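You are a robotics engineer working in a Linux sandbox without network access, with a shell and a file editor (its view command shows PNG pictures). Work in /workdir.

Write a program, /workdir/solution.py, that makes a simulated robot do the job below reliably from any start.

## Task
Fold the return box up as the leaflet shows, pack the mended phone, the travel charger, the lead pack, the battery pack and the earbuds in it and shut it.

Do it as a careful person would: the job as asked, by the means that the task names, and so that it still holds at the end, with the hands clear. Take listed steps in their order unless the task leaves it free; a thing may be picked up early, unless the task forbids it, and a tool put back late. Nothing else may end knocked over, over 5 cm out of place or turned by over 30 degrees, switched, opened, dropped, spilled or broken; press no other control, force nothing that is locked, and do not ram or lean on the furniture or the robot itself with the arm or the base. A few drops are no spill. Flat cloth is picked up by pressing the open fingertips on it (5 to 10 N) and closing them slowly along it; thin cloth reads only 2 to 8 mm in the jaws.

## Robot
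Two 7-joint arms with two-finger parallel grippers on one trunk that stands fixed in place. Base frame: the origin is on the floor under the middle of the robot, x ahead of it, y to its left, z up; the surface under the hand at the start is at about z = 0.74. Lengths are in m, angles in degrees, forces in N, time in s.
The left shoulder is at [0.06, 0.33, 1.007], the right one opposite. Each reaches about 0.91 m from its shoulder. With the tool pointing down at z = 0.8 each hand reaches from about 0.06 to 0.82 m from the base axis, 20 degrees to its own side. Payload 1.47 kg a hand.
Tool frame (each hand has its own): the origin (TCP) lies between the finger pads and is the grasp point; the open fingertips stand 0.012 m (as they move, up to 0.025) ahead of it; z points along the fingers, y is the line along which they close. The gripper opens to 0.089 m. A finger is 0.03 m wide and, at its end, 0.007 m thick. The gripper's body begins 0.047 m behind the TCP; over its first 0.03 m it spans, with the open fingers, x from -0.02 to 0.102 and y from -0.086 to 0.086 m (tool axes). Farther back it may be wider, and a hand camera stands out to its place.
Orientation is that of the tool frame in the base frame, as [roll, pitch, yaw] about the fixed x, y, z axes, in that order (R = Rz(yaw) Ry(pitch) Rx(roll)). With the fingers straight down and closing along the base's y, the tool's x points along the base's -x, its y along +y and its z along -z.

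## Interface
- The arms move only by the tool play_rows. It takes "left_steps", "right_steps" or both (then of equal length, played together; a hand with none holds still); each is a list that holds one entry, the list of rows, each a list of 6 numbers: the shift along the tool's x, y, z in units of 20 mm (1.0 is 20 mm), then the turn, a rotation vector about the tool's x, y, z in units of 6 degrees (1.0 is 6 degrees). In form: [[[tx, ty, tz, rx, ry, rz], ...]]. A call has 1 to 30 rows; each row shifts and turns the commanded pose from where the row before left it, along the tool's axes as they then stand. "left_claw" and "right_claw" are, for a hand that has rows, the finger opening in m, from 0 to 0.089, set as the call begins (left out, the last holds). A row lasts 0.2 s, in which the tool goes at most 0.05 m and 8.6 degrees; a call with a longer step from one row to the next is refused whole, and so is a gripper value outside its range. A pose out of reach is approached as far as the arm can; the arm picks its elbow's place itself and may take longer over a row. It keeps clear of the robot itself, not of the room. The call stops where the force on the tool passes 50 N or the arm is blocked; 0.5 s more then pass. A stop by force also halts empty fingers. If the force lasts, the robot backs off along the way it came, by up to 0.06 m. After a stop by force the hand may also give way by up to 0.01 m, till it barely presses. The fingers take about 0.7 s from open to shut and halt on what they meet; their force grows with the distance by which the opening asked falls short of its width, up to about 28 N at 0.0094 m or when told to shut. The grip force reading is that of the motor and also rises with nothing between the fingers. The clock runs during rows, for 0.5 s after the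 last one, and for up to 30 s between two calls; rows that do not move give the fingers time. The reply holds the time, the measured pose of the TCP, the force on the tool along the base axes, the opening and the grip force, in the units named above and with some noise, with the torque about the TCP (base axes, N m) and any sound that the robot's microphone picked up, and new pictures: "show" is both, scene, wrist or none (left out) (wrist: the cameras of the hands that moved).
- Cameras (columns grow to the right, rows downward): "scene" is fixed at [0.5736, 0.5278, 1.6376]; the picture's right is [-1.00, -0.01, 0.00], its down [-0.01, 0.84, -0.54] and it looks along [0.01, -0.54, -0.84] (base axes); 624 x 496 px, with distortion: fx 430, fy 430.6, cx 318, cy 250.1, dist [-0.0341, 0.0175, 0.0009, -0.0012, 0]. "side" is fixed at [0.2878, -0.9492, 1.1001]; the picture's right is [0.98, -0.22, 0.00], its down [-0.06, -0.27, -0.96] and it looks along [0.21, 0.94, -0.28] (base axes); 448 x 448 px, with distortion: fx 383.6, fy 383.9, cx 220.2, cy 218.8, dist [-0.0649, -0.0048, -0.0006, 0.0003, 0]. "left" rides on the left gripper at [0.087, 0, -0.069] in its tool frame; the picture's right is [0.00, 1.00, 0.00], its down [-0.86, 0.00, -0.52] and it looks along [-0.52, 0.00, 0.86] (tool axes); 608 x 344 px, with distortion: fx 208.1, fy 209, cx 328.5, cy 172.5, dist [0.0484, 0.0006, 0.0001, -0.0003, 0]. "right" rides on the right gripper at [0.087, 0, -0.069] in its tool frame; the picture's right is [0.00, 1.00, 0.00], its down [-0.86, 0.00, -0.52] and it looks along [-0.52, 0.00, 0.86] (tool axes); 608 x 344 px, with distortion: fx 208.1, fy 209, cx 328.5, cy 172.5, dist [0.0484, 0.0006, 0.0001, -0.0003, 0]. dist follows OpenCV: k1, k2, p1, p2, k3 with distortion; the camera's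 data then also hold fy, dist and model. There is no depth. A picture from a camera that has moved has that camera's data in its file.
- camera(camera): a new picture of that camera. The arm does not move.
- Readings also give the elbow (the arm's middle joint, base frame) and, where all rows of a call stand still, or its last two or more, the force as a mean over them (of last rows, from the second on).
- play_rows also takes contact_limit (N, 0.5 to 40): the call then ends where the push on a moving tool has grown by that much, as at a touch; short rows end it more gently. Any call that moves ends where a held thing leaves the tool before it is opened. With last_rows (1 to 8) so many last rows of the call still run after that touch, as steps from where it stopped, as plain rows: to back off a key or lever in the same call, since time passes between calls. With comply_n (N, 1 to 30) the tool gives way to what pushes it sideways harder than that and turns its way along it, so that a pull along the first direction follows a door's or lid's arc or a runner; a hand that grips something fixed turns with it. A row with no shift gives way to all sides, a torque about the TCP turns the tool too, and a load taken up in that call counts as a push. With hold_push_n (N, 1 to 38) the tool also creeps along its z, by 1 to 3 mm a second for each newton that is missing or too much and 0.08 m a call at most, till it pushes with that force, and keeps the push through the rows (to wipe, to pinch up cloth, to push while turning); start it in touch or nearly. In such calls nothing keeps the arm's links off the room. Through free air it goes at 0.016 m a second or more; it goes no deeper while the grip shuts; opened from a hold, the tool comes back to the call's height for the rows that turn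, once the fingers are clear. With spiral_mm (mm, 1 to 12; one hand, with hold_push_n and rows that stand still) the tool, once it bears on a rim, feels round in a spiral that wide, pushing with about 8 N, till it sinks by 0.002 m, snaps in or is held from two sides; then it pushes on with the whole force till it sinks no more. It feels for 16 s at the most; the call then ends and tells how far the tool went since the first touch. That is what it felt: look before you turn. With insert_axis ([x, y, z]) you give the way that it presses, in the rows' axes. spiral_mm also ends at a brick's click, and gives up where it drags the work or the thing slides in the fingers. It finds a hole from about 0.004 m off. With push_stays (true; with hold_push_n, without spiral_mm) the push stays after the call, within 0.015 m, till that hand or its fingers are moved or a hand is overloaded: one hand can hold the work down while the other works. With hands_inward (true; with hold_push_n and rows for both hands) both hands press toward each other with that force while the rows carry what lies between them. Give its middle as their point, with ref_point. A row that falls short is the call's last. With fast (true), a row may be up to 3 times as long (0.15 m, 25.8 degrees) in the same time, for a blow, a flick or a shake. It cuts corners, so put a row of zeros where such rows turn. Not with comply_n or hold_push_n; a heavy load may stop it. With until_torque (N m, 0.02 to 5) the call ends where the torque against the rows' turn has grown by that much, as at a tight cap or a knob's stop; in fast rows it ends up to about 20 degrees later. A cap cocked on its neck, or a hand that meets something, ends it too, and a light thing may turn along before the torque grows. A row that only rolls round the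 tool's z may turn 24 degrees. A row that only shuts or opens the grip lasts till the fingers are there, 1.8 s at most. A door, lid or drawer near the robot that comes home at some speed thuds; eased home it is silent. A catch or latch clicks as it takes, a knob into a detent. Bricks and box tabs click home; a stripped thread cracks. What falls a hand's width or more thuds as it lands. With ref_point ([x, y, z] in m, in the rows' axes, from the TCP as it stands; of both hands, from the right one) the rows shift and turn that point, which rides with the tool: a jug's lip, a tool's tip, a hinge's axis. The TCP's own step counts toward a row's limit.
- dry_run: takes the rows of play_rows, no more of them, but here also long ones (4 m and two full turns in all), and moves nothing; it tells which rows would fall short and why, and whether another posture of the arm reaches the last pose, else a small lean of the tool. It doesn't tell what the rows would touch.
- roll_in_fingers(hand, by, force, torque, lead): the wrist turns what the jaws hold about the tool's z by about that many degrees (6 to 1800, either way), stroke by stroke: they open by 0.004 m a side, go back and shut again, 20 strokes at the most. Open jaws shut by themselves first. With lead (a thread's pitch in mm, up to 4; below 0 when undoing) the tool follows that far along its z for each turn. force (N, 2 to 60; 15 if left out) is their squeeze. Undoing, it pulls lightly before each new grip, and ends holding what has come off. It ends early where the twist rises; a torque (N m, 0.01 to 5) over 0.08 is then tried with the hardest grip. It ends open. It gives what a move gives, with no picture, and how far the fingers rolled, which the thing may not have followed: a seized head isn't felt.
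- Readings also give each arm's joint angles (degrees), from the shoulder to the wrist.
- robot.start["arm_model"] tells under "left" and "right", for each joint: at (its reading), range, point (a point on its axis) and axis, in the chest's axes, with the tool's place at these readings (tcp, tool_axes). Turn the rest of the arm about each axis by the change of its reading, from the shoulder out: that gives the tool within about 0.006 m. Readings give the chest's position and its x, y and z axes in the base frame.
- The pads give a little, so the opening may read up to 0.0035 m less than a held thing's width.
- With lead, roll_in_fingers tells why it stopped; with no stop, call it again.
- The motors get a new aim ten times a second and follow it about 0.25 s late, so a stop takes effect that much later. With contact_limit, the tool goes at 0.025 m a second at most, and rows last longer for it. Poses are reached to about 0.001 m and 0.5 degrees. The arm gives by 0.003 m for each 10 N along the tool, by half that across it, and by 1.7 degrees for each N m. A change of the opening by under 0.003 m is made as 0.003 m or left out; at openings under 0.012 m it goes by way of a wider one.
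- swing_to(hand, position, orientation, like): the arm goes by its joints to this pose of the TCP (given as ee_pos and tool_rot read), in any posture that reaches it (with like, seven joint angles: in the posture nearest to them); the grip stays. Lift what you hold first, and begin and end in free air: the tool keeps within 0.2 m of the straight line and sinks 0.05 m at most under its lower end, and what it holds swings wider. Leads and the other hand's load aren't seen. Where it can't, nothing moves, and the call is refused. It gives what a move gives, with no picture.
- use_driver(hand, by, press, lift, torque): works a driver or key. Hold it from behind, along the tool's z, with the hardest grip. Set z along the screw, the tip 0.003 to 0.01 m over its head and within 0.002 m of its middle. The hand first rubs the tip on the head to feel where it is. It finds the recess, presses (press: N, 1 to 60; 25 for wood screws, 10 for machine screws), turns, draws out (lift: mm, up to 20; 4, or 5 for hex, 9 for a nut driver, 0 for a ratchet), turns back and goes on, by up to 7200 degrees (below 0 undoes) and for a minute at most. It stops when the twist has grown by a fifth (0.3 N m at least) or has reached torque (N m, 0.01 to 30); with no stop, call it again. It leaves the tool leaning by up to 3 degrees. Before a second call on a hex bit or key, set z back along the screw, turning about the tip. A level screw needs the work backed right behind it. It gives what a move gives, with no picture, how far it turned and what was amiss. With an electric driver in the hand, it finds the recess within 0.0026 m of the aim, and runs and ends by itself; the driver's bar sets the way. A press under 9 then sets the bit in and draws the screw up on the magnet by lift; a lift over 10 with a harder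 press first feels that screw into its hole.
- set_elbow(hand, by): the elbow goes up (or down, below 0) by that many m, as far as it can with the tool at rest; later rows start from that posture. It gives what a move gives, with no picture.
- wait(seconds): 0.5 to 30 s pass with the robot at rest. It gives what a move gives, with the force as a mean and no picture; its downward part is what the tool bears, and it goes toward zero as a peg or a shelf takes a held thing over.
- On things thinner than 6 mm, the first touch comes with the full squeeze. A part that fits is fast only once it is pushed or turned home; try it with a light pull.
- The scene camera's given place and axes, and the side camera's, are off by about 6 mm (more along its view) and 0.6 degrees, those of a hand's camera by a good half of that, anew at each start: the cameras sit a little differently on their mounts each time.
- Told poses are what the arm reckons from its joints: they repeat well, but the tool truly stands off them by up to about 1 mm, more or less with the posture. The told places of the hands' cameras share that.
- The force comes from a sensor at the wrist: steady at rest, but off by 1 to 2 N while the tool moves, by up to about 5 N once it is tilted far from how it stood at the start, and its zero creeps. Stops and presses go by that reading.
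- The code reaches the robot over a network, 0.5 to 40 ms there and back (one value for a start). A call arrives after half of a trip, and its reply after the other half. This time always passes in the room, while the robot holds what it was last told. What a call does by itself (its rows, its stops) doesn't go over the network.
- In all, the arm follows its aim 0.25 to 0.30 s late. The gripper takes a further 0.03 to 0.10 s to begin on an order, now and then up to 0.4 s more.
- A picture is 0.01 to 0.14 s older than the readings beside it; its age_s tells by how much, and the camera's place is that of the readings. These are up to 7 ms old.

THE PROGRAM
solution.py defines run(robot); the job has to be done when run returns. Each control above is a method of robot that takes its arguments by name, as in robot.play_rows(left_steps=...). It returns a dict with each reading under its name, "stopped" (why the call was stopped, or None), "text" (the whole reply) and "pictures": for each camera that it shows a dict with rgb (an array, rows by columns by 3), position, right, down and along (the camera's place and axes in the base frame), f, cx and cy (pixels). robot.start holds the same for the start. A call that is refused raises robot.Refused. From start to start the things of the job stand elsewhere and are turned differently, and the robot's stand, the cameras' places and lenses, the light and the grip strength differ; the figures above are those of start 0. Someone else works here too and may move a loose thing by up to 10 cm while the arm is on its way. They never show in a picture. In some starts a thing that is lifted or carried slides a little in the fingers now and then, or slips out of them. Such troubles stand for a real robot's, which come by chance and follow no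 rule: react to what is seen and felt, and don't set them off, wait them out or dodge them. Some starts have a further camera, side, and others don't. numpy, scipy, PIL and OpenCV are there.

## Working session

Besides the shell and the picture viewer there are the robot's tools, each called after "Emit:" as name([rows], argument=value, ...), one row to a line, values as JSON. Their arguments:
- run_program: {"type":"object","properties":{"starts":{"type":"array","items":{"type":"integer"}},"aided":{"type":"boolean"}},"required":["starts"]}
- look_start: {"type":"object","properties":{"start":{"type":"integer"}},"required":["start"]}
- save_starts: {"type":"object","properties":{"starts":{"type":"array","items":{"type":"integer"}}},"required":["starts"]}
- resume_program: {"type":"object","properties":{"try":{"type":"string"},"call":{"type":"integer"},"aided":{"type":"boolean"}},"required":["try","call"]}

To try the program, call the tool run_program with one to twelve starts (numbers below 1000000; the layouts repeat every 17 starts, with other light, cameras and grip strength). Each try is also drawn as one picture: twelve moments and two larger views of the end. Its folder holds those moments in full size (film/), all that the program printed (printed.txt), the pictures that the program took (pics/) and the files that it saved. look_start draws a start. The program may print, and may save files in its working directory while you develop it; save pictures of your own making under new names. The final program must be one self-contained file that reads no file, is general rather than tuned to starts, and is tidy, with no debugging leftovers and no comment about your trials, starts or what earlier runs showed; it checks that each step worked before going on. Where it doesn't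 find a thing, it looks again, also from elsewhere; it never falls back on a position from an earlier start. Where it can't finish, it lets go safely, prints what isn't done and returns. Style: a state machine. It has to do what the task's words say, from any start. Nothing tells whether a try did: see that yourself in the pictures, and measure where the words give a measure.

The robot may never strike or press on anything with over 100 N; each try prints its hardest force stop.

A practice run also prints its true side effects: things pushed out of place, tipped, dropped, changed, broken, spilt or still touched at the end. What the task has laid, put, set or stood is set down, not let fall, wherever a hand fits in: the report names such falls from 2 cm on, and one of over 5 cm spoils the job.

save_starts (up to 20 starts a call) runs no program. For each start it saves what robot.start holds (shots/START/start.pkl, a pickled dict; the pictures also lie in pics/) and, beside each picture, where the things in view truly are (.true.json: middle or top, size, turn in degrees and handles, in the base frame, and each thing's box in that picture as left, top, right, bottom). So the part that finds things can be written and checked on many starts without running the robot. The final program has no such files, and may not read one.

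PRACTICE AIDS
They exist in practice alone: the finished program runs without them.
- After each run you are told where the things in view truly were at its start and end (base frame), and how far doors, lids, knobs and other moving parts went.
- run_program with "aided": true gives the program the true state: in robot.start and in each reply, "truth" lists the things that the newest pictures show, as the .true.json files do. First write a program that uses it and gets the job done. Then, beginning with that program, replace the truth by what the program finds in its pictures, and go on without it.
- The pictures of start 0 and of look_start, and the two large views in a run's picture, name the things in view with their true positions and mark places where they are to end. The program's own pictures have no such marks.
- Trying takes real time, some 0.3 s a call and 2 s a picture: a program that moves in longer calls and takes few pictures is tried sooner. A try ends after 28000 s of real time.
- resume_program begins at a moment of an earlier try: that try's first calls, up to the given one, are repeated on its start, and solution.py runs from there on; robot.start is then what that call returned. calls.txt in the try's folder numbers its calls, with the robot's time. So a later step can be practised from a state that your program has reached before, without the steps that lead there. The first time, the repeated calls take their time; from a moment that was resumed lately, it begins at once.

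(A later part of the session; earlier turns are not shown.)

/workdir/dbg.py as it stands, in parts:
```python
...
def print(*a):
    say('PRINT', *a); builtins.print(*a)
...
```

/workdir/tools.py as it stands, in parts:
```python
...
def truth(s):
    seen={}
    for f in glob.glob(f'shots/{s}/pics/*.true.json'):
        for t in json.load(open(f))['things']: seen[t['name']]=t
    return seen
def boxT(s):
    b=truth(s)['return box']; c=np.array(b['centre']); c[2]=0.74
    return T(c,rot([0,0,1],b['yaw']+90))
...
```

```bash
cd /workdir && cat exp/prim.py exp/e10.py exp/e11.py
```

```text
def hold_at(b,h,p,R,worker=None,z=0.09,n=20,bias=(0,0)):
    """holder presses at box point p while the other hand goes to its approach pose"""
    o=OTHER[h]; B=b.B
    way={h:[b.up(h,z),at(B,[p[0],p[1],z],R),at(B,[p[0],p[1],0.025],R),at(B,[p[0],p[1],0.011],R),at(B,[p[0],p[1],0.005],R)]}
    if worker is not None:
        W=worker.copy(); W[2,3]=max(W[2,3],0.74+z+tipz(0))
        way[o]=[b.up(o,z),W,worker]
    b.move(**way,lc=0,rc=0,log=0)
    b.press(h,n,bias)
    b.sync()
class Crease:
    def __init__(s,b,p,psi_out,L,lean=0,turn=180):
        s.b=b; s.p=np.array([p[0],p[1],0]); s.n=np.array([cos(psi_out),sin(psi_out),0]); s.L=L
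        s.R=att(psi_out+turn,*(lean*s.n[:2])); d=-att(psi_out+turn).T@s.n
        s.e=np.array([0.0147*d[0],0.007*d[1],tipz(0)])
    def xy(s,d,z): return at(s.b.B,s.p+s.n*d+[0,0,z],s.R,s.e)
    def arc(s,a,r):
        z0=np.interp(a,[0,60,180],[0.0,0.0,0.0028])
        return s.xy(r*cos(a),z0+r*sin(a))
def fold_flat(b,h,c,peak,dwell,log=1,N=12):
    L=c.L
    for attempt in range(3):
        off,F0=engage(b,h,lambda d,z:c.xy(L+d,z),-b.B[:3,:3]@c.n,N,floor=attempt==0)
        def P(a,r=None):
            k=np.interp(a,[0,60,100],[1,1,0])
            return shifted(c.arc(a,L-(1-k)*0.009 if r is None else r),off*k)
        b.go(h,[P(a) for a in (3,8,15,24,34,45)],tag='45',log=log)
        b.go(h,[P(a) for a in (56,68,80)],tag='80',hold=2,log=log)
        if np.linalg.norm(b.force(h)-F0)>1.2: break
        b.go(h,[c.xy(0.01,L+0.012),c.xy(L+0.008,L+0.012)],log=0); N+=2
    else: raise RuntimeError('no lift')
    b.go(h,[P(a) for a in np.r_[np.linspace(90,peak-14,int((peak-104)/14)+2),peak-7,peak]],hold=1,tag='peak',log=log)
    if dwell: b.wait(dwell)
    b.go(h,[P(a) for a in np.linspace(peak,120,int((peak-120)/20)+2)[1:]]+[P(105),P(85,L-0.004),P(72,L+0.003),P(72,L+0.02)],tag='rest',log=log)
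def ear_pose(b,sg,tau,s,e,R):
    a=np.array([0,sg*cos(s),sin(s)]); m=np.array([0,-sg*sin(s),cos(s)]); U=np.array([tau,0,0.])
    d=U*cos(e)+m*sin(e); o=U*sin(e)-m*cos(e)
    H=np.array([tau*0.058,sg*0.1115,0.0014])
    pts=np.array([[x,y*t,-z] for x in(-0.015,0.015) for y in(-1,1) for t,z in((0.007,0),(0.011,0.035))])@R.T
    return at(b.B,H+a*0.009+d*0.036+o*(0.0014-(pts@o).min()),R)
def fold_ear(b,h,tau,s,R,peak=142,dwell=4):
    sg=SIGN[h]; P=lambda e:ear_pose(b,sg,tau,s,e,R)
    S=P(-55); S2=S.copy(); S2[2,3]=0.74+0.075+tipz(0)
    b.go(h,[b.up(h,0.075),S2,shifted(S,[0,0,0.012]),S],log=0)
    b.go(h,[P(e) for e in np.linspace(-35,peak,12)],hold=int(dwell*5),tag='ear')
    E=P(peak-45); E2=E.copy(); E2[2,3]=0.74+0.075+tipz(0)
    b.go(h,[P(peak-15),P(peak-30),E,E2],tag='ear rest')
def side_and_ears(b,h):
    sg=SIGN[h]; o=OTHER[h]
    c=Crease(b,[-0.015,sg*0.1115],sg*90,0.0472)
    hold_at(b,o,[0.02,-sg*0.062],att(0,0,-sg*12),c.xy(0.053,0.03),n=28,bias=(0,sg*0.002))
    fold_flat(b,h,c,160,6)
    for tau in (-1,1):
        b.sync(); fold_ear(b,h,tau,89,att(-sg*90,0,-sg*4) if tau<0 else att(-sg*135,0,-sg*4))
def shifted(P,d): return T(P[:3,3]+d,P[:3,:3])
def engage(b,h,P,inward,N,floor=True,tag=''):
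    """P(d,z): pose d outside the edge. Returns the offset (base) that gives a straight preload N"""
    b.go(h,[P(0.006,0.012),P(0.006,0.003)],hold=2,log=0); F0=b.force(h)
    off=np.zeros(3)
    if floor:
        for z in (-0.0005,-0.0015,-0.0025):
            b.go(h,P(0.006,z),hold=2,log=0); f=(b.force(h)-F0)[2]
            if f>0.8: break
        off[2]=z+max(0,f-1.2)/3300
    else: off[2]=0.0015
    off+=inward*N/1700
    b.go(h,[shifted(P(0.001,0),[0,0,off[2]]),shifted(P(0,0),off)],hold=2,tag=tag+'e0')
    for k in range(3):
        F=b.force(h)-F0
        err=(F+inward*N)*[1,1,0]
        if np.linalg.norm(err)<2 and F[2]<3: break
        off+=err/2200; off[2]+=max(0,F[2]-1.5)/4000
        b.go(h,shifted(P(0,0),off),hold=2,tag=tag+'e%d'%(k+1))
    say('off',b.B[:3,:3].T@off*1000)
    return off,F0
def front_wall(b):
    h='left'; V=0.0625
    R=att(90,0,0)
    ys=np.sign(R[0,1])
    def far(u,z,w=0.0,R=R,th=0.007): return at(b.B,[u,V,z],R,[0,ys*(w/2+th),tipz(w)])
    E=-0.1625; H=-0.0615; L=H-E
    hold_at(b,'right',[0.02,-0.05],att(0,0,-14),far(-0.169,0.03),n=30,bias=(-0.002,0))
    U=b.B[:3,0]
    off,F0=engage(b,h,lambda d,z:far(E-d,z),U,8)
    arc=lambda a,r:shifted(far(H-r*cos(a),r*sin(a)),off)
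    for aa in ((2,5,8,12),(16,20),(23,26)):
        b.go(h,[arc(a,L-np.interp(a,[0,5,12,20,26],[0,0.001,0.004,0.008,0.012])) for a in aa],tag=f's{aa[-1]}')
    b.go(h,[arc(18,L),far(E-0.008,0.02)],tag='release')
    b.sync()
    off,F0=engage(b,h,lambda d,z:far(E+0.001-d,z),U,6,floor=False)
    for aa in ((3,7,12),(17,22),(28,35,42),(50,60,70),(80,90,100)):
        b.go(h,[shifted(far(H-r*cos(a),r*sin(a)),off*np.interp(a,[0,30,70],[1,1,0])) for a in aa for r in [L-np.interp(a,[0,12,22,42,60,100],[0.001,0.006,0.012,0.02,0.024,0.021])]],tag=f'a{aa[-1]}')
    if abs(b.angles()['front wall'])<45: return
    top=lambda a,r,w:far(H+0.001-r*cos(a),0.0484+r*sin(a),w)
    b.go(h,[top(125,0.038,0)],tag='t125')
    b.go(h,[top(140,0.04,0)],tag='t140')
    W=0.058
    b.go(h,[top(140,0.04,W)],claw=W,hold=2,tag='open')
    b.go(h,[top(155,0.041,W),top(170,0.041,W),top(180,0.042,W)],tag='t180',show='wrist')
    def strad(near,far,z): w=far-near; return at(b.B,[near+w/2,V,z],R,[0,0,tipz(w)])
    for near,far,z in ((-0.083,-0.025,0.040),(-0.074,-0.026,0.036),(-0.066,-0.026,0.032),(-0.064,-0.028,0.025),(-0.0635,-0.034,0.019),(-0.063,-0.041,0.016),(-0.063,-0.048,0.015),(-0.0625,-0.054,0.015)):
        b.go(h,[strad(near,far,z)],claw=far-near,hold=2,tag=f'{near} {far}',show='wrist' if z==0.025 else None)
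        if b.force(h)[2]>25: return
    b.go(h,b.cmd[h],claw=0.0,hold=3,tag='squeeze',show='wrist')
    b.go(h,b.cmd[h],claw=0.025,hold=3,tag='free')
    b.move(left=b.up('left',0.1),right=b.up('right',0.1),show='both',tag='done')
def run(robot):
    b=Bot(robot); h='left'; V=0.0625; R=att(90,0,0)
    def strad(near,far,z): w=far-near; return at(b.B,[near+w/2,V,z],R,[0,0,tipz(w)])
    for near,far,z in ((-0.065,-0.028,0.014),(-0.065,-0.028,0.006),(-0.066,-0.035,0.006),(-0.066,-0.042,0.006),(-0.065,-0.049,0.006),(-0.0635,-0.054,0.006)):
        b.go(h,[strad(near,far,z)],claw=far-near,hold=2,tag=f'{near} {far}')
        if b.force(h)[2]>25: return
    b.go(h,b.cmd[h],claw=0.0,hold=3,tag='squeeze',show='wrist')
    b.go(h,strad(-0.0645,-0.056,0.006),hold=2,tag='down')
    b.go(h,b.cmd[h],claw=0.03,hold=3,tag='free')
    b.go(h,b.cmd[h],claw=0.06,hold=3,tag='free')
    b.move(left=b.up('left',0.1),right=b.up('right',0.1),show='both',tag='done')
def run(robot):
    b=Bot(robot); b.cam('scene'); b.sync()
    h='left'; R=att(0,0,0)
    b.go(h,[at(b.B,[-0.058,0.0,0.09],R),at(b.B,[-0.058,0.0,0.062],R),at(b.B,[-0.058,0.0,0.055],R)],claw=0,tag='over')
    b.press(h,12)
    b.go(h,b.up(h,0.1),tag='up')
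    for h in HANDS:
        sg=SIGN[h]; o=OTHER[h]
        c=Crease(b,[0.179,sg*0.1075],sg*90,0.038)
        hold_at(b,o,[0.175,-sg*0.058],att(0,0,-sg*12),c.xy(0.044,0.03),n=28,bias=(0,sg*0.002))
        b.cam('scene')
        fold_flat(b,h,c,160,6,N=10)
    say('call',b.n)
    c=Crease(b,[0.2214,0.01],0,0.039,flip=True)
    b.move(left=b.up('left',0.09),right=b.up('right',0.09),log=0)
    b.go('left',c.xy(0.045,0.09),log=0)
    hold_at(b,'right',[0.125,0.0],att(-90,-25,0),c.xy(0.045,0.03),n=30,bias=(0.002,0))
    b.cam('scene')
    fold_flat(b,'left',c,135,5,N=14)
    b.move(left=b.up('left',0.09),right=b.up('right',0.09),show='both')
```

```bash
cd /workdir && cat exp/prim2.py exp/e19.py exp/shut.py exp/e20.py exp/p1.py
```

```text
def fold2(b,h,c,peak,dwell,N=12,log=1):
    L=c.L; inward=-b.B[:3,:3]@c.n
    for attempt in range(3):
        off,F0=engage(b,h,lambda d,z:c.xy(L+d,z),inward,N)
        b.go(h,[shifted(c.arc(a,L),off*(1+a/250)) for a in (3,8,15,23,32)],tag='s1',hold=1,log=log)
        b.go(h,[c.xy(L+0.006,0.016),c.xy(L+0.006,0.005),c.xy(L+0.005,0.002)],hold=1,tag='release',log=log)
        P=lambda a:c.xy(L*cos(a)-np.interp(a,[15,45,90],[0.005,0.005,0.0]),max(0.0015,L*sin(a)-0.009))
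        b.go(h,[P(a) for a in (15,22,30,38,48)],tag='s2',log=log)
        b.go(h,[P(a) for a in (58,70,82)],tag='82',hold=2,log=log)
        if np.linalg.norm(b.force(h)-F0)>1.2: break
        b.go(h,[c.xy(0.01,L+0.012),c.xy(L+0.008,L+0.012)],log=0); N+=2
    else: raise RuntimeError('no lift')
    P=lambda a,r=L-0.009:c.arc(a,r)
    b.go(h,[P(a) for a in np.r_[np.linspace(95,peak-14,int((peak-104)/14)+2),peak-7,peak]],hold=1,tag='peak',log=log)
    if dwell: b.wait(dwell)
    b.go(h,[P(a) for a in np.linspace(peak,120,int((peak-120)/20)+2)[1:]]+[P(105),P(85,L-0.004),P(72,L+0.003),P(72,L+0.02)],tag='rest',log=log)
def about(B,u,z,a):
    """turn about the box's v axis through (u,z); positive lifts what lies behind it"""
    return B@T([u,0,z])@T([0,0,0],rot([0,-1,0],a))@T([-u,0,-z])@np.linalg.inv(B)
def raise_lid(b,top=75):
    h='left'; R=att(0)
    G=lambda z:at(b.B,[0.168,0.106,z],R,[0,0,0])
    hold_at(b,'right',[0.02,-0.02],att(-90,-10,-15),G(0.08),n=15)
    b.go(h,[G(0.08),G(0.05),G(0.031)],claw=0.03,hold=1,log=0)
    b.go(h,G(0.031),claw=0,hold=3,tag='pinch',show='wrist')
    for aa in ((8,16,24),(32,40,48),np.linspace(56,top,3)):
        b.go(h,[about(b.B,0.0615,0.0014,a)@G(0.031) for a in aa],tag=f'a{aa[-1]}')
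    b.wait(2)
    b.go(h,[about(b.B,0.0615,0.0014,a)@G(0.031) for a in (60,50,42)],tag='back')
    b.go(h,b.cmd[h],claw=0.03,hold=3,tag='open')
    P=about(b.B,0.0615,0.0014,42)@G(0.08)
    b.move(left=[P,at(b.B,[0.1,0.13,0.17],R)],right=b.up('right',0.09),show='both',log=2)
PLACES={'mended phone':('left',0.022,0.0,90,0),'travel charger':('left',-0.0225,0.029,0,0),'earbuds':('right',-0.0225,-0.028,0,0),
        'lead pack':('right',0.003,-0.078,-90,0),'battery pack':('right',0.002,0.077,-90,0)}
def yaw_of(B): return np.degrees(np.arctan2(B[1,0],B[0,0]))
def pack(b,name):
    h,u,v,psi,_=PLACES[name]; t=b.truth[name]; W=np.eye(4); W[2,3]=0.74
    w=t['size'][0]; H=t['size'][2]; g=H-0.011
    target=psi+yaw_of(b.B)
    p=(t['yaw']+90-target+90)%180-90+target
    G=lambda z:at(W,[t['centre'][0],t['centre'][1],z],att(p),[0,0,tipz(w)])
    b.go(h,[b.up(h,0.09),G(0.09),G(0.04),G(g+0.006),G(g)],claw=min(0.088,w+0.02),log=0)
    b.go(h,G(g),claw=0,hold=4,tag='grip '+name)
    Q=lambda z:at(b.B,[u,v,z],att(psi),[0,0,tipz(w)])
    b.go(h,[G(g+0.06),Q(g+0.06),Q(g+0.03),Q(g+0.012),Q(g+0.006),Q(g+0.0035)],hold=2,tag='set')
    b.go(h,b.cmd[h],claw=w+0.005,hold=2,tag='open')
    b.go(h,[Q(0.09),at(b.B,[0,SIGN[h]*0.22,0.14],att(0))],log=0)
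def shut(b):
    h='left'
    c=Crease(b,[0.0615,0.035],0,0.161,turn=90)
    R=att(175-max(0,yaw_of(b.B)-10),-22,-6); e=np.array([-0.0147,0,tipz(0)])
    G=lambda u,z:at(b.B,[u,-0.03,z],R,e)
    b.move(left=[b.up(h,0.19),c.xy(0.15,0.19)],right=[b.up('right',0.12),G(-0.075,0.12)],lc=0,rc=0,log=0)
    b.move(left=[c.xy(0.15,0.1),c.xy(0.14,0.08)],right=[G(-0.075,0.04),G(-0.0635,0.04)],log=2)
    b.cam('left')
    P=lambda a:c.xy(0.159*cos(a)-0.002,0.159*sin(a)-0.025)
    for aa in ((45,55,65),(75,85),(92,)):
        b.go(h,[P(a) for a in aa],tag=f'a{aa[-1]}',log=2)
    Q=lambda l,r:c.xy(-r*sin(l)+0.0014*cos(l),0.0486+r*cos(l)+0.0014*sin(l))
    b.cam('scene')
    for ll in (((10,0.08),(20,0.075)),((30,0.068),(40,0.06)),((48,0.055),),((56,0.05),),((64,0.046),)):
        b.go(h,[Q(*l) for l in ll],tag=f'l{ll[-1]}',hold=1,log=2)
        if np.linalg.norm(b.force(h))>15: return
    say('call',b.n); b.cam('right')
    A=lambda a,r=0.03:G(-0.038+r*cos(a)-0.0014*sin(a)*-1*-1*0-0.0014*abs(sin(a)),0.1015+r*sin(a))
    b.go('right',[G(-0.09,0.05),G(-0.095,0.10),A(185,0.033)],log=2)
    for aa in ((200,212),(224,236),(246,254)):
        b.go('right',[A(a) for a in aa],tag=f'f{aa[-1]}',log=2,hold=1)
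    b.go('right',[G(-0.047,0.068)],log=2)
    for l,z in ((68,0.062),(72,0.058),(76,0.058)):
        b.move(left=Q(l+2,0.046),right=G(-0.047,z),tag=f'l{l}',log=2,hold=1)
    say('call',b.n)
    b.go('right',[G(-0.06,0.062),G(-0.09,0.08)],log=2)
    for l in (82,88,93,97):
        b.go(h,Q(l,0.046),tag=f'l{l}',hold=1)
        if np.linalg.norm(b.force(h))>25: break
    b.wait(8); b.cam('scene'); say('call',b.n)
    for z in (0.055,0.065,0.11):
        b.go(h,c.xy(-0.046,z),tag='off',hold=1)
    b.cam('left'); b.wait(5)
def run(robot):
    b=Bot(robot); b.cam('scene'); b.sync()
    c=Crease(b,[0.2214,0.01],0,0.039,turn=90)
    b.go('left',c.xy(0.045,0.09),log=0)
    hold_at(b,'right',[0.125,0.0],att(-90,-25,0),c.xy(0.045,0.03),n=30,bias=(0.002,0))
    b.cam('left')
    fold2(b,'left',c,110,0,N=14)
    b.move(left=b.up('left',0.07),right=b.up('right',0.09),log=2); say('call',b.n)
    raise_lid(b,84); say('call',b.n)
    b.move(left=at(b.B,[0,0.22,0.17],att(0)),right=at(b.B,[0,-0.22,0.14],att(0)),show='both',log=0); b.sync()
    for n in PLACES: pack(b,n)
    b.cam('scene'); b.sync(); say('call',b.n)
    for n in PLACES: say(n,np.linalg.inv(b.B)@np.r_[b.truth[n]['centre'],1])
    shut(b)
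def shut(b):
    h='left'; VL=0.02
    RL=lambda lv:att(20-yaw_of(b.B)*0,0,lv); eL=np.array([-0.0147,0,tipz(0)])
    Lp=lambda u,z,lv=0:at(b.B,[u,VL,z],att(0,0,lv),eL)
    psi=180
    G=lambda u,z,lu,w=0.07:at(b.B,[u,0.0,z],att(psi,lu,0),[-0.0147,0,tipz(w)])
    b.move(left=[b.up(h,0.19),Lp(0.2,0.19)],right=[b.up('right',0.12),G(-0.075,0.12,-22)],lc=0,rc=0.07,log=0)
    b.move(left=[Lp(0.2,0.1),Lp(0.195,0.075)],right=[G(-0.075,0.04,-22),G(-0.0635,0.04,-22)],log=2)
    b.cam('left')
    P=lambda a:Lp(0.0615+0.159*cos(a)-0.002,0.159*sin(a)-0.025)
    for aa in ((40,50,60),(70,80,90)):
        b.go(h,[P(a) for a in aa],tag=f'a{aa[-1]}',log=2)
    Q=lambda l,r,lv=25:Lp(0.0615-r*sin(l)+0.0014*cos(l),0.0486+r*cos(l)+0.0014*sin(l),lv)
    b.cam('scene')
    for ll in (((10,0.08,5),(20,0.075,10)),((30,0.068,15),(40,0.06,20)),((50,0.055),(58,0.05),(64,0.05))):
        b.go(h,[Q(*l) for l in ll],tag=f'l{ll[-1]}',hold=1,log=2)
        if np.linalg.norm(b.force(h))>15: return
    say('call',b.n); b.cam('right')
    b.go('right',[G(-0.09,0.045,-22),G(-0.092,0.095,0),G(-0.08,0.095,0)],log=2)
    for aa in (((-0.072,0.09),(-0.067,0.076)),((-0.06,0.065),(-0.053,0.057)),((-0.046,0.0535),)):
        b.go('right',[G(*a,0) for a in aa],tag=f'f{aa[-1]}',log=2,hold=1)
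        if np.linalg.norm(b.force('right'))>20: return
    b.cam('right')
    for l,u in ((72,-0.046),(80,-0.048),(87,-0.052)):
        b.move(left=Q(l,0.05),right=G(u,0.0535,0),tag=f'l{l}',log=2,hold=1)
        if np.linalg.norm(b.force(h))>25: return
    say('call',b.n)
    b.go('right',[G(-0.06,0.056,0),G(-0.06,0.085,0),G(-0.038,0.085,0),G(-0.038,0.056,0)],log=2)
    b.press('right',12)
    b.go(h,Lp(0.0,0.1,25),log=2)
    b.wait(6); b.cam('scene'); say('call',b.n)
    b.go('right',b.up('right',0.12),show='both')
    b.wait(5); b.wait(20)
def run(robot):
    b=Bot(robot); b.cam('scene'); b.sync()
    shut(b)
def run(robot):
    b=Bot(robot); b.cam('scene'); b.sync(); h='left'; VL=0.02
    eL=np.array([-0.0147,0,tipz(0)])
    Lp=lambda u,z,lv=0:at(b.B,[u,VL,z],att(0,0,lv),eL)
    G=lambda u,z,lu=0,w=0.07:at(b.B,[u,0.0,z],att(180,lu,0),[-0.0147,0,tipz(w)])
    Q=lambda l,r,lv=25:Lp(0.0615-r*sin(l)+0.0014*cos(l),0.0486+r*cos(l)+0.0014*sin(l),lv)
    b.go(h,Q(60,0.05),log=2)
    Hu,Hz=0.0615-0.1127*sin(60),0.0486+0.1127*cos(60)
    F=lambda t:G(Hu-0.039*sin(t)-0.0013,max(0.054,Hz+0.039*cos(t)-0.012))
    b.go('right',[G(-0.09,0.045,-22),G(-0.085,0.078,0)],log=2)
    for tt in ((113,122,130),(138,146),(154,162)):
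        b.go('right',[F(t) for t in tt],tag=f'f{tt[-1]}',log=2,hold=1)
        if np.linalg.norm(b.force('right'))>20: return
    b.cam('right')
    for l,u in ((66,-0.049),(72,-0.049),(78,-0.051)):
        b.move(left=Q(l,0.05),right=G(u,0.054),tag=f'l{l}',log=2,hold=1)
        if np.linalg.norm(b.force(h))>25: return
    say('call',b.n)
    b.go('right',[G(-0.065,0.056),G(-0.065,0.085)],log=2)
    b.go(h,Q(84,0.05),log=2)
    b.go('right',[G(-0.038,0.085),G(-0.038,0.065),G(-0.038,0.056)],log=2)
    b.press('right',12)
    b.go(h,Lp(0.0,0.1,25),log=2)
    b.wait(8); b.cam('scene'); say('call',b.n)
    b.go('right',b.up('right',0.12),show='both')
    b.wait(5); b.wait(20); b.cam('scene'); b.cam('right'); b.wait(1)


def lookout(hand):
    return fingertip((50, 120 * SIGN[hand], 190), attitude(0, -20))


class Job:
    def __init__(self, robot):
        self.arms = Arms(robot)
        self.mounts = {hand: np.zeros(6) for hand in HANDS}

    def views(self, hands=HANDS):
        a = self.arms
        return [View(a.reading['pictures'][h], a.pose(h), a.opening(h), self.mounts[h]) for h in hands]

    def survey(self):
        views = self.views()
        self.box = find_blank(views)
        for u, v, z, heading, lean in ((-40, 120, 250, 135, (0, 0)), (30, 130, 130, 80, (0, 0)), (20, 125, 90, 0, (0, 0)), (50, 120, 190, 0, (-20, 0))):
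            ways = {h: [self.box @ fingertip((u, v * s, z), attitude(-s * heading if heading > 100 else s * heading, *lean))] for h, s in SIGN.items()}
            if heading == 80:
                ways = {h: [self.box @ fingertip((20, 175 * s, 200), attitude(-s * 80))] for h, s in SIGN.items()}
            self.arms.move(ways, {h: 0 for h in HANDS}, pause=1, free=True, show='wrist')
            views += self.views()
        self.box, _ = fit_box(views, self.box, {}, PANEL_NAMES, mounts=list(self.mounts.values()))
        say('box', place_of(inverse(REC.box()) @ self.box), self.mounts, agreement(views, self.box, {}, PANEL_NAMES))

    def report(self, name, tag):
        say('  ', tag, name, place_of(REC.thing(name)), REC.truth[name]['centre'][2], 'tilt', REC.truth[name]['tilt'], name in REC.fresh)

    def pack(self, name):
        a = self.arms; size = THINGS[name].size; w = size[0]
        P = REC.thing(name); hand = 'left' if P[1, 3] > self.box[1, 3] else 'right'
        self.report(name, 'first')
        for k in range(3):
            P = REC.thing(name)
            psi = yaw_of(P) + 90; mid = -SIGN[hand] * 110
            psi = (psi - mid + 90) % 180 - 90 + mid
            lean = 0
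            G = lambda z: fingertip((*P[:2, 3], z), attitude(psi), w)
            a.go(hand, a.above(hand, 120 if k == 0 else 60), *([G(120)] if k == 0 else []), G(60), jaws=min(88, w + 20), pause=1, free=True, show='wrist')
            self.report(name, 'hover')
            if length(REC.thing(name)[:2, 3] - P[:2, 3]) < 3: break
        a.go(hand, G(size[2] + 8))
        if a.go(hand, G(5), contact_limit=6): say('touch')
        a.go(hand, jaws=0, pause=4)
        self.report(name, 'grip')
        u, v, d = THINGS[name].berth
        head = 0 if d == 90 else 90 * SIGN[hand]
        Q = lambda z: self.box @ fingertip((u, v, z), attitude(head), w)
        try:
            a.go(hand, G(65), pause=1, holding=True, show='wrist'); self.report(name, 'lift')
            a.go(hand, Q(65), pause=1, holding=True, show='wrist'); self.report(name, 'over')
            a.go(hand, Q(16), holding=True)
            a.go(hand, Q(4), contact_limit=3, holding=True); self.report(name, 'down')
        except Slipped:
            say('SLIPPED'); a.wait(1); self.report(name, 'slipped')
        a.go(hand, jaws=w + 5, pause=2)
        a.go(hand, Q(70), pause=1, free=True, show='wrist'); self.report(name, 'set')
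        say('    error', place_of(inverse(self.box) @ REC.thing(name)) - (u, v, d))
        a.go(hand, self.box @ fingertip((0, 200 * SIGN[hand], 190), attitude(0)))


def run(robot):
    job = Job(robot)
    job.survey()
    job.arms.move({h: [job.box @ fingertip((0, 200 * SIGN[h], 190), attitude(0))] for h in HANDS})
    for name in THINGS:
        try: job.pack(name)
        except Trouble as t:
            say('TROUBLE', t); job.arms.move({h: [job.arms.above(h, 150), job.box @ fingertip((0, 200 * SIGN[h], 190), attitude(0))] for h in HANDS}, {h: 80 for h in HANDS})
    job.arms.move({h: [job.box @ lookout(h)] for h in HANDS}, {h: 0 for h in HANDS}, pause=1, show='wrist')
```

```bash
cd /workdir && cat lib.py mk.sh mont.py tools.py; ls exp runs | head -120
```

```text
import numpy as np, cv2, json, pickle
from scipy.spatial.transform import Rotation as Rot
np.set_printoptions(precision=4, suppress=True, linewidth=200)
HANDS=('left','right')
SIGN={'left':1,'right':-1}
OTHER={'left':'right','right':'left'}
def say(*a):
    with open('log.txt','a') as f: print(*a,file=f)
def cos(a): return np.cos(np.radians(a))
def sin(a): return np.sin(np.radians(a))
def unit(v):
    v=np.asarray(v,float); return v/np.linalg.norm(v)
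def T(p,R=None):
    M=np.eye(4); M[:3,3]=p
    if R is not None: M[:3,:3]=R
    return M
def rot(axis,deg): return Rot.from_rotvec(unit(axis)*np.radians(deg)).as_matrix()
def frame(z,x):
    z=unit(z); x=unit(np.asarray(x,float)-z*np.dot(x,z)); return np.c_[x,np.cross(z,x),z]
DOWN=frame([0,0,-1],[-1,0,0])
def att(psi,lu=0,lv=0):
    """fingers down, camera toward heading psi, wrist leaning lu, lv degrees toward +x, +y"""
    return Rot.from_rotvec(np.radians([-lv,lu,0])).as_matrix()@frame([0,0,-1],[cos(psi),sin(psi),0])
def unatt(R,h):
    up=-R[:,2]; s=np.hypot(up[0],up[1]); k=np.degrees(np.arctan2(s,up[2]))/max(s,1e-9)
    lu,lv=up[0]*k,up[1]*k
    x=Rot.from_rotvec(np.radians([-lv,lu,0])).as_matrix().T@R[:,0]
    lo=-215 if h=='left' else -145
    return np.array([(np.degrees(np.arctan2(x[1],x[0]))-lo)%360+lo,lu,lv])
def between(A,B,h,k):
    a,b=unatt(A[:3,:3],h),unatt(B[:3,:3],h)
    return [T(A[:3,3]+(B[:3,3]-A[:3,3])*s,att(*(a+(b-a)*s))) for s in np.arange(1,k+1)/k]
def dist(A,B):
    return np.linalg.norm(A[:3,3]-B[:3,3]), np.degrees(Rot.from_matrix(A[:3,:3].T@B[:3,:3]).magnitude())
def row(A,B):
    D=np.linalg.inv(A)@B
    return [float(x) for x in np.r_[D[:3,3]/0.02, np.degrees(Rot.from_matrix(D[:3,:3]).as_rotvec())/6]]
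def tipz(w): return 0.120098-0.15+np.sqrt(0.055**2-(w/2-0.009)**2)
TIP=np.array([0,0,tipz(0)])
def at(B,p,R,off=TIP):
    Rb=B[:3,:3]@R
    return T((B@np.r_[p,1])[:3]-Rb@np.asarray(off,float),Rb)
class Bot:
    def __init__(s,robot):
        s.r=robot; s.last=robot.start; s.truth={}; s.n=0; s.fresh=set()
        s.note(robot.start)
        s.cmd={h:s.pose(h) for h in HANDS}
        s.B=s.B0=s.boxframe() if 'return box' in s.truth else np.eye(4)
    def sync(s):
        s.B=s.boxframe(); return s.B
    def state(s):
        if 'return box' not in s.truth: return ''
        ab=lambda k:''.join(w[0] for w in k.split()).upper()
        D=np.linalg.inv(s.B)@s.boxframe(); b=s.truth['return box']
        return '| '+' '.join(f"{ab(k)}{v:.0f}" for k,v in s.angles().items() if abs(v)>0.5 and 'return box '+k in s.fresh)+f" box({D[0,3]*1000:.0f},{D[1,3]*1000:.0f},{np.degrees(np.arctan2(D[1,0],D[0,0])):.0f},t{b['tilt']})"
    def note(s,o):
        s.last={**s.last,**o}
        tr=o.get('truth')
        if tr:
            if isinstance(tr,dict): tr=tr.get('things',tr)
            s.fresh={t['name'] for t in tr}
            for t in tr: s.truth[t['name']]=t
    def pose(s,h):
        return T(s.last[h+'_ee_pos'],Rot.from_euler('xyz',s.last[h+'_tool_rot'],degrees=True).as_matrix())
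    def force(s,h): return np.array(s.last[h+'_force'])
    def move(s,left=None,right=None,v=0.045,w=8.2,lc=None,rc=None,hold=0,log=1,tag='',**kw):
        way={h:(p if isinstance(p,list) else [p]) for h,p in (('left',left),('right',right)) if p is not None}
        for h,c in (('left',lc),('right',rc)):
            if c is not None and h not in way: way[h]=[s.cmd[h]]
        n=max(len(p) for p in way.values())
        for h in way: way[h]=[s.cmd[h]]+way[h]+[way[h][-1]]*(n-len(way[h]))
        path={h:[s.cmd[h]] for h in way}
        for i in range(n):
            k=1
            for h in way:
                A,B=way[h][i],way[h][i+1]
                d=dist(A,B)[0]; a=np.linalg.norm(unatt(A[:3,:3],h)-unatt(B[:3,:3],h))
                k=max(k,int(np.ceil(d/v-1e-6)),int(np.ceil(a/w-1e-6)))
            while True:
                seg={h:between(way[h][i],way[h][i+1],h,k) for h in way}
                if all(dist(p,q)[1]<8.55 for h in way for p,q in zip([way[h][i]]+seg[h],seg[h])): break
                k+=1
            for h in way: path[h]+=seg[h]
        for h in way: path[h]+=[path[h][-1]]*hold
        N=len(path[h])-1
        show=kw.pop('show',None)
        for a in range(0,N,30):
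            b=min(N,a+30); args=dict(kw)
            for h in way: args[h+'_steps']=[[row(path[h][i],path[h][i+1]) for i in range(a,b)]]
            if lc is not None: args['left_claw']=lc
            if rc is not None: args['right_claw']=rc
            if show and b==N: args['show']=show
            o=s.r.play_rows(**args); s.note(o); s.n+=1
            for h in way: s.cmd[h]=path[h][b]
            if 'out of reach' in o['text']:
                s.log(way,o,tag); raise RuntimeError('reach')
            if o['stopped'] or 'hold_push_n' in kw or 'comply_n' in kw:
                for h in HANDS: s.cmd[h]=s.pose(h)
            if o['stopped']:
                if 'contact_limit' not in kw and 'held thing' not in o['text']: s.log(way,o,tag); raise RuntimeError('stop')
                break
        if log: s.log(HANDS if log==2 else way,o,tag)
        return o
    def go(s,h,p,claw=None,**kw):
        return s.move(**{h:p,h[0]+'c':claw},**kw)
    def wait(s,t,tag='wait'):
        while t>0:
            o=s.r.wait(seconds=min(t,30)); s.note(o); s.n+=1; t-=30
            if tag: s.log(HANDS,o,tag)
    def log(s,hs,o,tag=''):
        msg=f"#{s.n} {o['clock']:.0f}s {tag}"
        for h in hs:
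            d,a=dist(s.cmd[h],s.pose(h))
            p=(np.linalg.inv(s.B)@s.pose(h)@[0,0,tipz(s.last[h+'_width']),1])[:3]*1000; F=s.B[:3,:3].T@s.force(h)
            msg+=f" {h[0].upper()}({p[0]:.0f},{p[1]:.0f},{p[2]:.1f}) F({F[0]:.0f},{F[1]:.0f},{F[2]:.0f})"+(f" w{s.last[h+'_width']*1000:.1f}" if s.last[h+'_width']>0.001 else '')
        extra=[l for l in o['text'].split('\n') if not l.startswith(('clock','left_','right_','chest','left joints allow','right joints allow'))]
        say(msg,*[e[:130] for e in extra],s.state())
    def cam(s,c):
        o=s.r.camera(camera=c); s.note(o); s.n+=1
        return o['pictures'][c]
    def boxframe(s):
        b=s.truth['return box']; c=np.array(b['centre']); c[2]=0.74
        return T(c,rot([0,0,1],(b['yaw']+180)%180-90))
    def angles(s):
        return {n[11:]:t['now'] for n,t in s.truth.items() if 'now' in t}
    def press(s,h,n=20,bias=(0,0)):
        P=s.cmd[h]; R=P[:3,:3]
        back=unit(np.array([0.06,SIGN[h]*0.33])-P[:2,3])*0.0035*n/20+s.B[:2,:2]@np.array(bias)
        Q=lambda k:T(P[:3,3]+np.r_[back*k,0],R)
        s.go(h,[Q(0),Q(0),Q(0),Q(0.33),Q(0.67),Q(1)],hold=2,hold_push_n=n,push_stays=True,insert_axis=list(R.T@[0,0,-1]),tag='press')
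    def up(s,h,z):
        P=s.cmd[h].copy(); P[2,3]=max(P[2,3],0.74+z+tipz(0)); return P
#!/bin/bash
cd /workdir; cat lib.py "$@" > solution.py; python3 -m py_compile solution.py
import sys, cv2, numpy as np
def mont(files, out, cols=3, scale=1.0):
    ims=[cv2.imread(f) if isinstance(f,str) else f for f in files]
    ims=[cv2.resize(i,None,fx=scale,fy=scale,interpolation=cv2.INTER_CUBIC if scale>1 else cv2.INTER_AREA) for i in ims]
    h=max(i.shape[0] for i in ims); w=max(i.shape[1] for i in ims)
    rows=(len(ims)+cols-1)//cols
    M=np.zeros((rows*h,cols*w,3),np.uint8)
    for k,i in enumerate(ims):
        M[k//cols*h:k//cols*h+i.shape[0],k%cols*w:k%cols*w+i.shape[1]]=i
        lab=files[k] if isinstance(files[k],str) else str(k)
        cv2.putText(M,lab[-26:],(k%cols*w+3,k//cols*h+12),0,0.4,(0,255,255),1)
    cv2.imwrite(out,M)
if __name__=='__main__':
    mont(sys.argv[4:],sys.argv[1],int(sys.argv[2]),float(sys.argv[3]))
import numpy as np, cv2, json, pickle, glob
from lib import *
def project(pic,P):
    P=np.asarray(P,float); d=P-np.array(pic['position'])
    z=d@np.array(pic['along']); x=d@np.array(pic['right'])/z; y=d@np.array(pic['down'])/z
    k1,k2,p1,p2,k3=pic['dist']; r2=x*x+y*y; f=1+r2*(k1+r2*(k2+r2*k3))
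    u=pic['f']*(x*f+2*p1*x*y+p2*(r2+2*x*x))+pic['cx']; v=pic['fy']*(y*f+p1*(r2+2*y*y)+2*p2*x*y)+pic['cy']
    bad=(z<=0.01)|(r2>4)
    return np.stack([np.where(bad,-1e4,u),np.where(bad,-1e4,v)],-1)
def loadpic(png):
    p=json.load(open(png[:-4]+'.json')); p['rgb']=cv2.imread(png)[...,::-1].copy(); return p
def truth(s):
    seen={}
    for f in glob.glob(f'shots/{s}/pics/*.true.json'):
        for t in json.load(open(f))['things']: seen[t['name']]=t
    return seen
def boxT(s):
    b=truth(s)['return box']; c=np.array(b['centre']); c[2]=0.74
    return T(c,rot([0,0,1],b['yaw']+90))
def rectify(pic,B,ur,vr,res,z=0.0):
    u,v=np.meshgrid(np.arange(ur[1],ur[0],-res),np.arange(vr[1],vr[0],-res),indexing='ij')
    P=np.stack([u,v,0*u+z,0*u+1],-1)@B.T
    m=project(pic,P[...,:3]).astype(np.float32)
    return cv2.remap(pic['rgb'],m[...,0],m[...,1],cv2.INTER_LINEAR)
exp:
e1.py
e10.py
e11.py
e12.py
e13.py
e14.py
e15.py
e16.py
e17.py
e18.py
e19.py
e2.py
e20.py
e3.py
e4.py
e5.py
e6.py
e7.py
e8.py
e9.py
p1.py
prim.py
prim2.py
shut.py

runs:
002_start3
003_start3
004_start15
004_start3
005_start15
005_start3
005_start4
006_start3
007_start15
007_start3
008_start3
009_start11
009_start3
010_start11
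010_start13
011_start11
012_start11
013_start11
014_start11
015_start11
016_start11
017_start11
017_start13
018_start11
019_start11
020_start11
021_start11
022_start11
023_start11
024_start11
025_start11
026_start11
027_start11
028_start11
029_start11
030_start11
031_start11
032_start11
033_start11
034_start11
035_start11
036_start17
036_start18
036_start19
036_start20
036_start21
036_start22
036_start23
036_start24
036_start25
036_start27
036_start29
036_start31
```

```bash
cd /workdir && ls shots shots/0 shots/0/pics v | head -150; cat shots/0/pics/*scene*.true.json | head -c 3000; cat plan.py | head -60
```

```text
shots:
0
1
10
11
12
13
14
15
16
2
3
4
5
6
7
8
9

shots/0:
pics
start.pkl

shots/0/pics:
000_left.json
000_left.png
000_left.true.json
000_right.json
000_right.png
000_right.true.json
000_scene.json
000_scene.png
000_scene.true.json
000_side.json
000_side.png
000_side.true.json

v:
a.png
b.png
m.png
{"time_s": 0.0, "things": [{"name": "return box", "centre": [0.567, 0.0, 0.741], "size": [0.223, 0.123, 0.003], "yaw": -59.0, "tilt": 0, "foot_top_z": [0.74, 0.743], "box": [275, 228, 368, 320]}, {"name": "mended phone", "centre": [0.384, 0.333, 0.748], "size": [0.044, 0.098, 0.016], "yaw": 27.0, "tilt": 0, "foot_top_z": [0.74, 0.756], "box": [390, 388, 434, 443]}, {"name": "return box inside", "top": [0.569, 0.001, 0.743], "size": [0.196, 0.086], "yaw": -59.0}, {"name": "travel charger", "centre": [0.543, 0.266, 0.751], "size": [0.042, 0.036, 0.023], "yaw": -50.0, "tilt": 0, "foot_top_z": [0.74, 0.763], "box": [319, 366, 344, 394]}, {"name": "lead pack", "centre": [0.384, -0.193, 0.75], "size": [0.068, 0.038, 0.02], "yaw": -8.0, "tilt": 0, "foot_top_z": [0.74, 0.76], "box": [375, 197, 403, 214]}, {"name": "battery pack", "centre": [0.475, -0.32, 0.748], "size":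 [0.058, 0.04, 0.017], "yaw": 21.0, "tilt": 0, "foot_top_z": [0.74, 0.757], "box": [340, 161, 365, 180]}, {"name": "earbuds", "centre": [0.554, -0.256, 0.751], "size": [0.048, 0.038, 0.022], "yaw": -55.0, "tilt": 0, "foot_top_z": [0.74, 0.762], "box": [316, 178, 335, 196]}, {"name": "return box left side", "centre": [0.497, 0.116, 0.741], "moves": "turns", "axis": [0.85, 0.52, 0.0], "pivot": [0.509, 0.096, 0.741], "now": 0.0, "shut_open": [90.0, 0.0], "box": [323, 295, 378, 336]}, {"name": "return box left front ear", "centre": [0.423, 0.07, 0.741], "handles": [[0.408, 0.05, 0.741]], "moves": "turns", "axis": [-0.52, 0.85, 0.0], "pivot": [0.447, 0.086, 0.741], "now": -0.0, "shut_open": [90.0, 0.0], "box": [367, 284, 396, 310]}, {"name": "return box inner wall", "centre": [0.449, -0.072, 0.741], "handles": [[0.436, -0.08, 0.741]], "moves": "turns", "axis": [-0.52, 0.85, 0.0], "pivot": [0.469, -0.06, 0.741], "now": -0.0, "shut_open": [90.0, 0.0], "box": [336, 214, 400, 283]}, {"name": "return box left back ear", "centre": [0.57, 0.16, 0.741], "handles": [[0.592, 0.162, 0.741]], "moves": "turns", "axis": [0.52, -0.85, 0.0], "pivot": [0.547, 0.147, 0.741], "now": 0.0, "shut_open": [90.0, 0.0], "box": [303, 320, 334, 344]}, {"name": "return box wall top", "centre": [0.472, -0.058, 0.741], "moves": "turns", "axis": [-0.52, 0.85, 0.0], "pivot": [0.475, -0.056, 0.741], "now": -0.0, "shut_open": [90.0, 0.0], "box": [334, 219, 385, 284]}, {"name": "return box right front ear", "centre": [0.563, -0.16, 0.741], "handles": [[0.541, -0.169, 0.741]], "moves": "turns", "axis": [-0.52, 0.85, 0.0], "pivot": [0.588, -0.146, 0.741], "now": -0.0, "shut_open": [90.0, 0.0], "box": [308, 209, 335, 227]}, {"name": "return box front wall", "centre": [0.495, -0.044, 0.741], "moves": "turns", "axis":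 [-0.52, 0.85, 0.0], "pivot": [0.515, -0.032, 0.741], "now": -0.0, "shut_open": [90.0, 0.0], "box": [318, 219, 384, 294]}, {"name": "return box left lid wing", "centre": [0.646, 0.194, 0.741], "handles": [[0.649, 0.211, 0.741]], "moves": "turns", "axis": [0.85, 0.52, 0.0], "pivot": [0.653, 0.178, 0.741], "now": 0.0, "shutfrom tools import *
from mont import mont
ims=[]
for s in range(17):
    acc=None
    for c in ('scene','left','right'):
        pic=loadpic(f'shots/{s}/pics/000_{c}.png')
        if c!='scene': pic['rgb'][235:]=0
        im=rectify(pic,T([0,0,0.74]),(0.16,0.96),(-0.5,0.55),0.003)[...,::-1].copy()
        if acc is None: acc=im
        else:
            m=im.sum(-1)>0
            Y=(0.55-0.003*np.arange(im.shape[1]))[None,:]+0*m
            B=boxT(s)
            m&=(Y>B[1,3]) if c=='left' else (Y<=B[1,3])
            acc[m]=im[m]
    im=acc
    for x in (0.2,0.3,0.4,0.5,0.6,0.7,0.8,0.9):
        r=int((0.96-x)/0.003); cv2.line(im,(0,r),(8,r),(0,0,255),1); cv2.line(im,(340,r),(350,r),(0,0,255),1)
    cv2.putText(im,f"{s}: {B[0,3]:.2f},{B[1,3]:.2f},{np.degrees(np.arctan2(B[1,0],B[0,0])):.0f}",(5,28),0,0.5,(0,0,255),1)
    ims.append(im)
mont(ims,'v/a.png',5,1.0)
```

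View /workdir/start0/pics/000_scene.png

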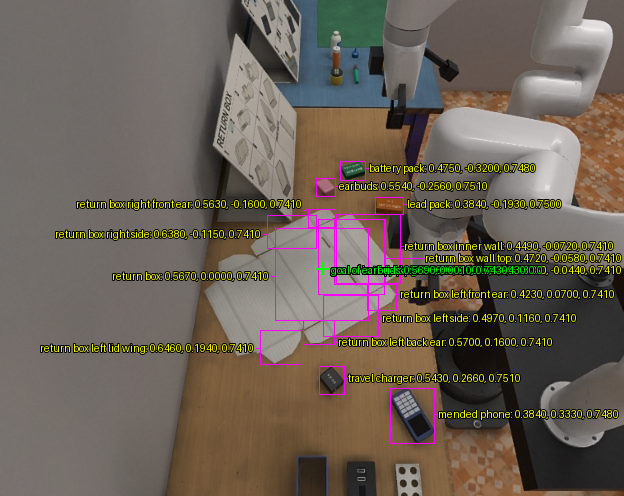

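```bash
cd /workdir && python3 plan.py && python3 - <<'E'
from tools import *
for s in range(17):
    t=truth(s); B=boxT(s)
    print(s, np.round(B[:2,3]*1000), round(np.degrees(np.arctan2(B[1,0],B[0,0]))), [ (n[:4], int(t[n]['centre'][0]*1000), int(t[n]['centre'][1]*1000), int(t[n]['yaw'])) for n in t if not n.startswith('return box')])
E
```

```text
0 [567.   0.] 31 [('mend', 384, 333, 27), ('trav', 543, 266, -50), ('lead', 384, -193, -8), ('batt', 475, -320, 21), ('earb', 554, -256, -55)]
1 [ 470. -106.] 2 [('mend', 393, 131, 157), ('trav', 648, 107, -15), ('lead', 411, -424, -148), ('batt', 552, -388, 17), ('earb', 472, -337, 130)]
2 [544. -44.] 22 [('mend', 603, 241, 157), ('trav', 502, 198, 107), ('lead', 441, -316, -10), ('batt', 563, -303, -67), ('earb', 633, -231, -83)]
3 [490.   8.] -3 [('mend', 486, 217, 61), ('trav', 617, 270, -141), ('lead', 460, -296, -52), ('batt', 602, -211, 92), ('earb', 601, -310, -92)]
4 [527.  -4.] -10 [('mend', 358, 249, -172), ('trav', 483, 274, 145), ('lead', 342, -242, 78), ('batt', 353, -144, -74), ('earb', 473, -319, 159)]
5 [533.  39.] -8 [('mend', 560, 284, -178), ('trav', 813, 240, 29), ('lead', 488, -175, -106), ('batt', 517, -275, 12), ('earb', 615, -278, -72)]
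6 [506.  -4.] 9 [('mend', 641, 231, 93), ('trav', 473, 280, -98), ('lead', 447, -226, 107), ('batt', 618, -249, -139), ('earb', 469, -313, -166)]
7 [498.  29.] 19 [('mend', 498, 342, -1), ('trav', 575, 285, -83), ('lead', 411, -248, 18), ('batt', 499, -206, 160), ('earb', 599, -152, -2), ('powe', 580, 525, -90)]
8 [393. 117.] 11 [('mend', 594, 314, -158), ('trav', 453, 411, -110), ('lead', 419, -117, 152), ('batt', 408, -297, 31), ('earb', 468, -188, -9)]
9 [444.  -4.] 25 [('mend', 420, 290, -161), ('trav', 582, 245, -179), ('lead', 342, -342, -113), ('batt', 360, -237, -23), ('earb', 480, -288, 113)]
10 [ 524. -111.] 11 [('mend', 479, 127, -146), ('trav', 721, 127, -79), ('lead', 512, -464, 29), ('batt', 442, -372, -126), ('earb', 521, -355, 168)]
11 [382.   5.] 21 [('mend', 390, 286, 107), ('trav', 274, 201, -164), ('lead', 330, -325, -154), ('batt', 458, -260, -18), ('earb', 264, -198, 10)]
12 [500. -79.] 24 [('mend', 346, 232, -146), ('trav', 477, 174, -47), ('lead', 396, -298, -71), ('batt', 503, -305, -90), ('earb', 517, -407, 116)]
13 [431.   2.] -11 [('mend', 443, 259, 40), ('trav', 646, 231, 168), ('lead', 543, -280, -176), ('batt', 404, -321, -42), ('earb', 478, -210, -35)]
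14 [473. -32.] 33 [('mend', 350, 234, 178), ('trav', 424, 195, 39), ('lead', 348, -247, -68), ('batt', 441, -399, 143), ('earb', 474, -264, 84)]
15 [513.  22.] -14 [('mend', 460, 274, 76), ('trav', 590, 218, 82), ('lead', 480, -278, -96), ('batt', 609, -320, -118), ('earb', 558, -210, 178)]
16 [528. -33.] -11 [('mend', 442, 215, -63), ('trav', 588, 227, -91), ('lead', 438, -404, -4), ('batt', 392, -317, 5), ('earb', 534, -307, -161)]
```

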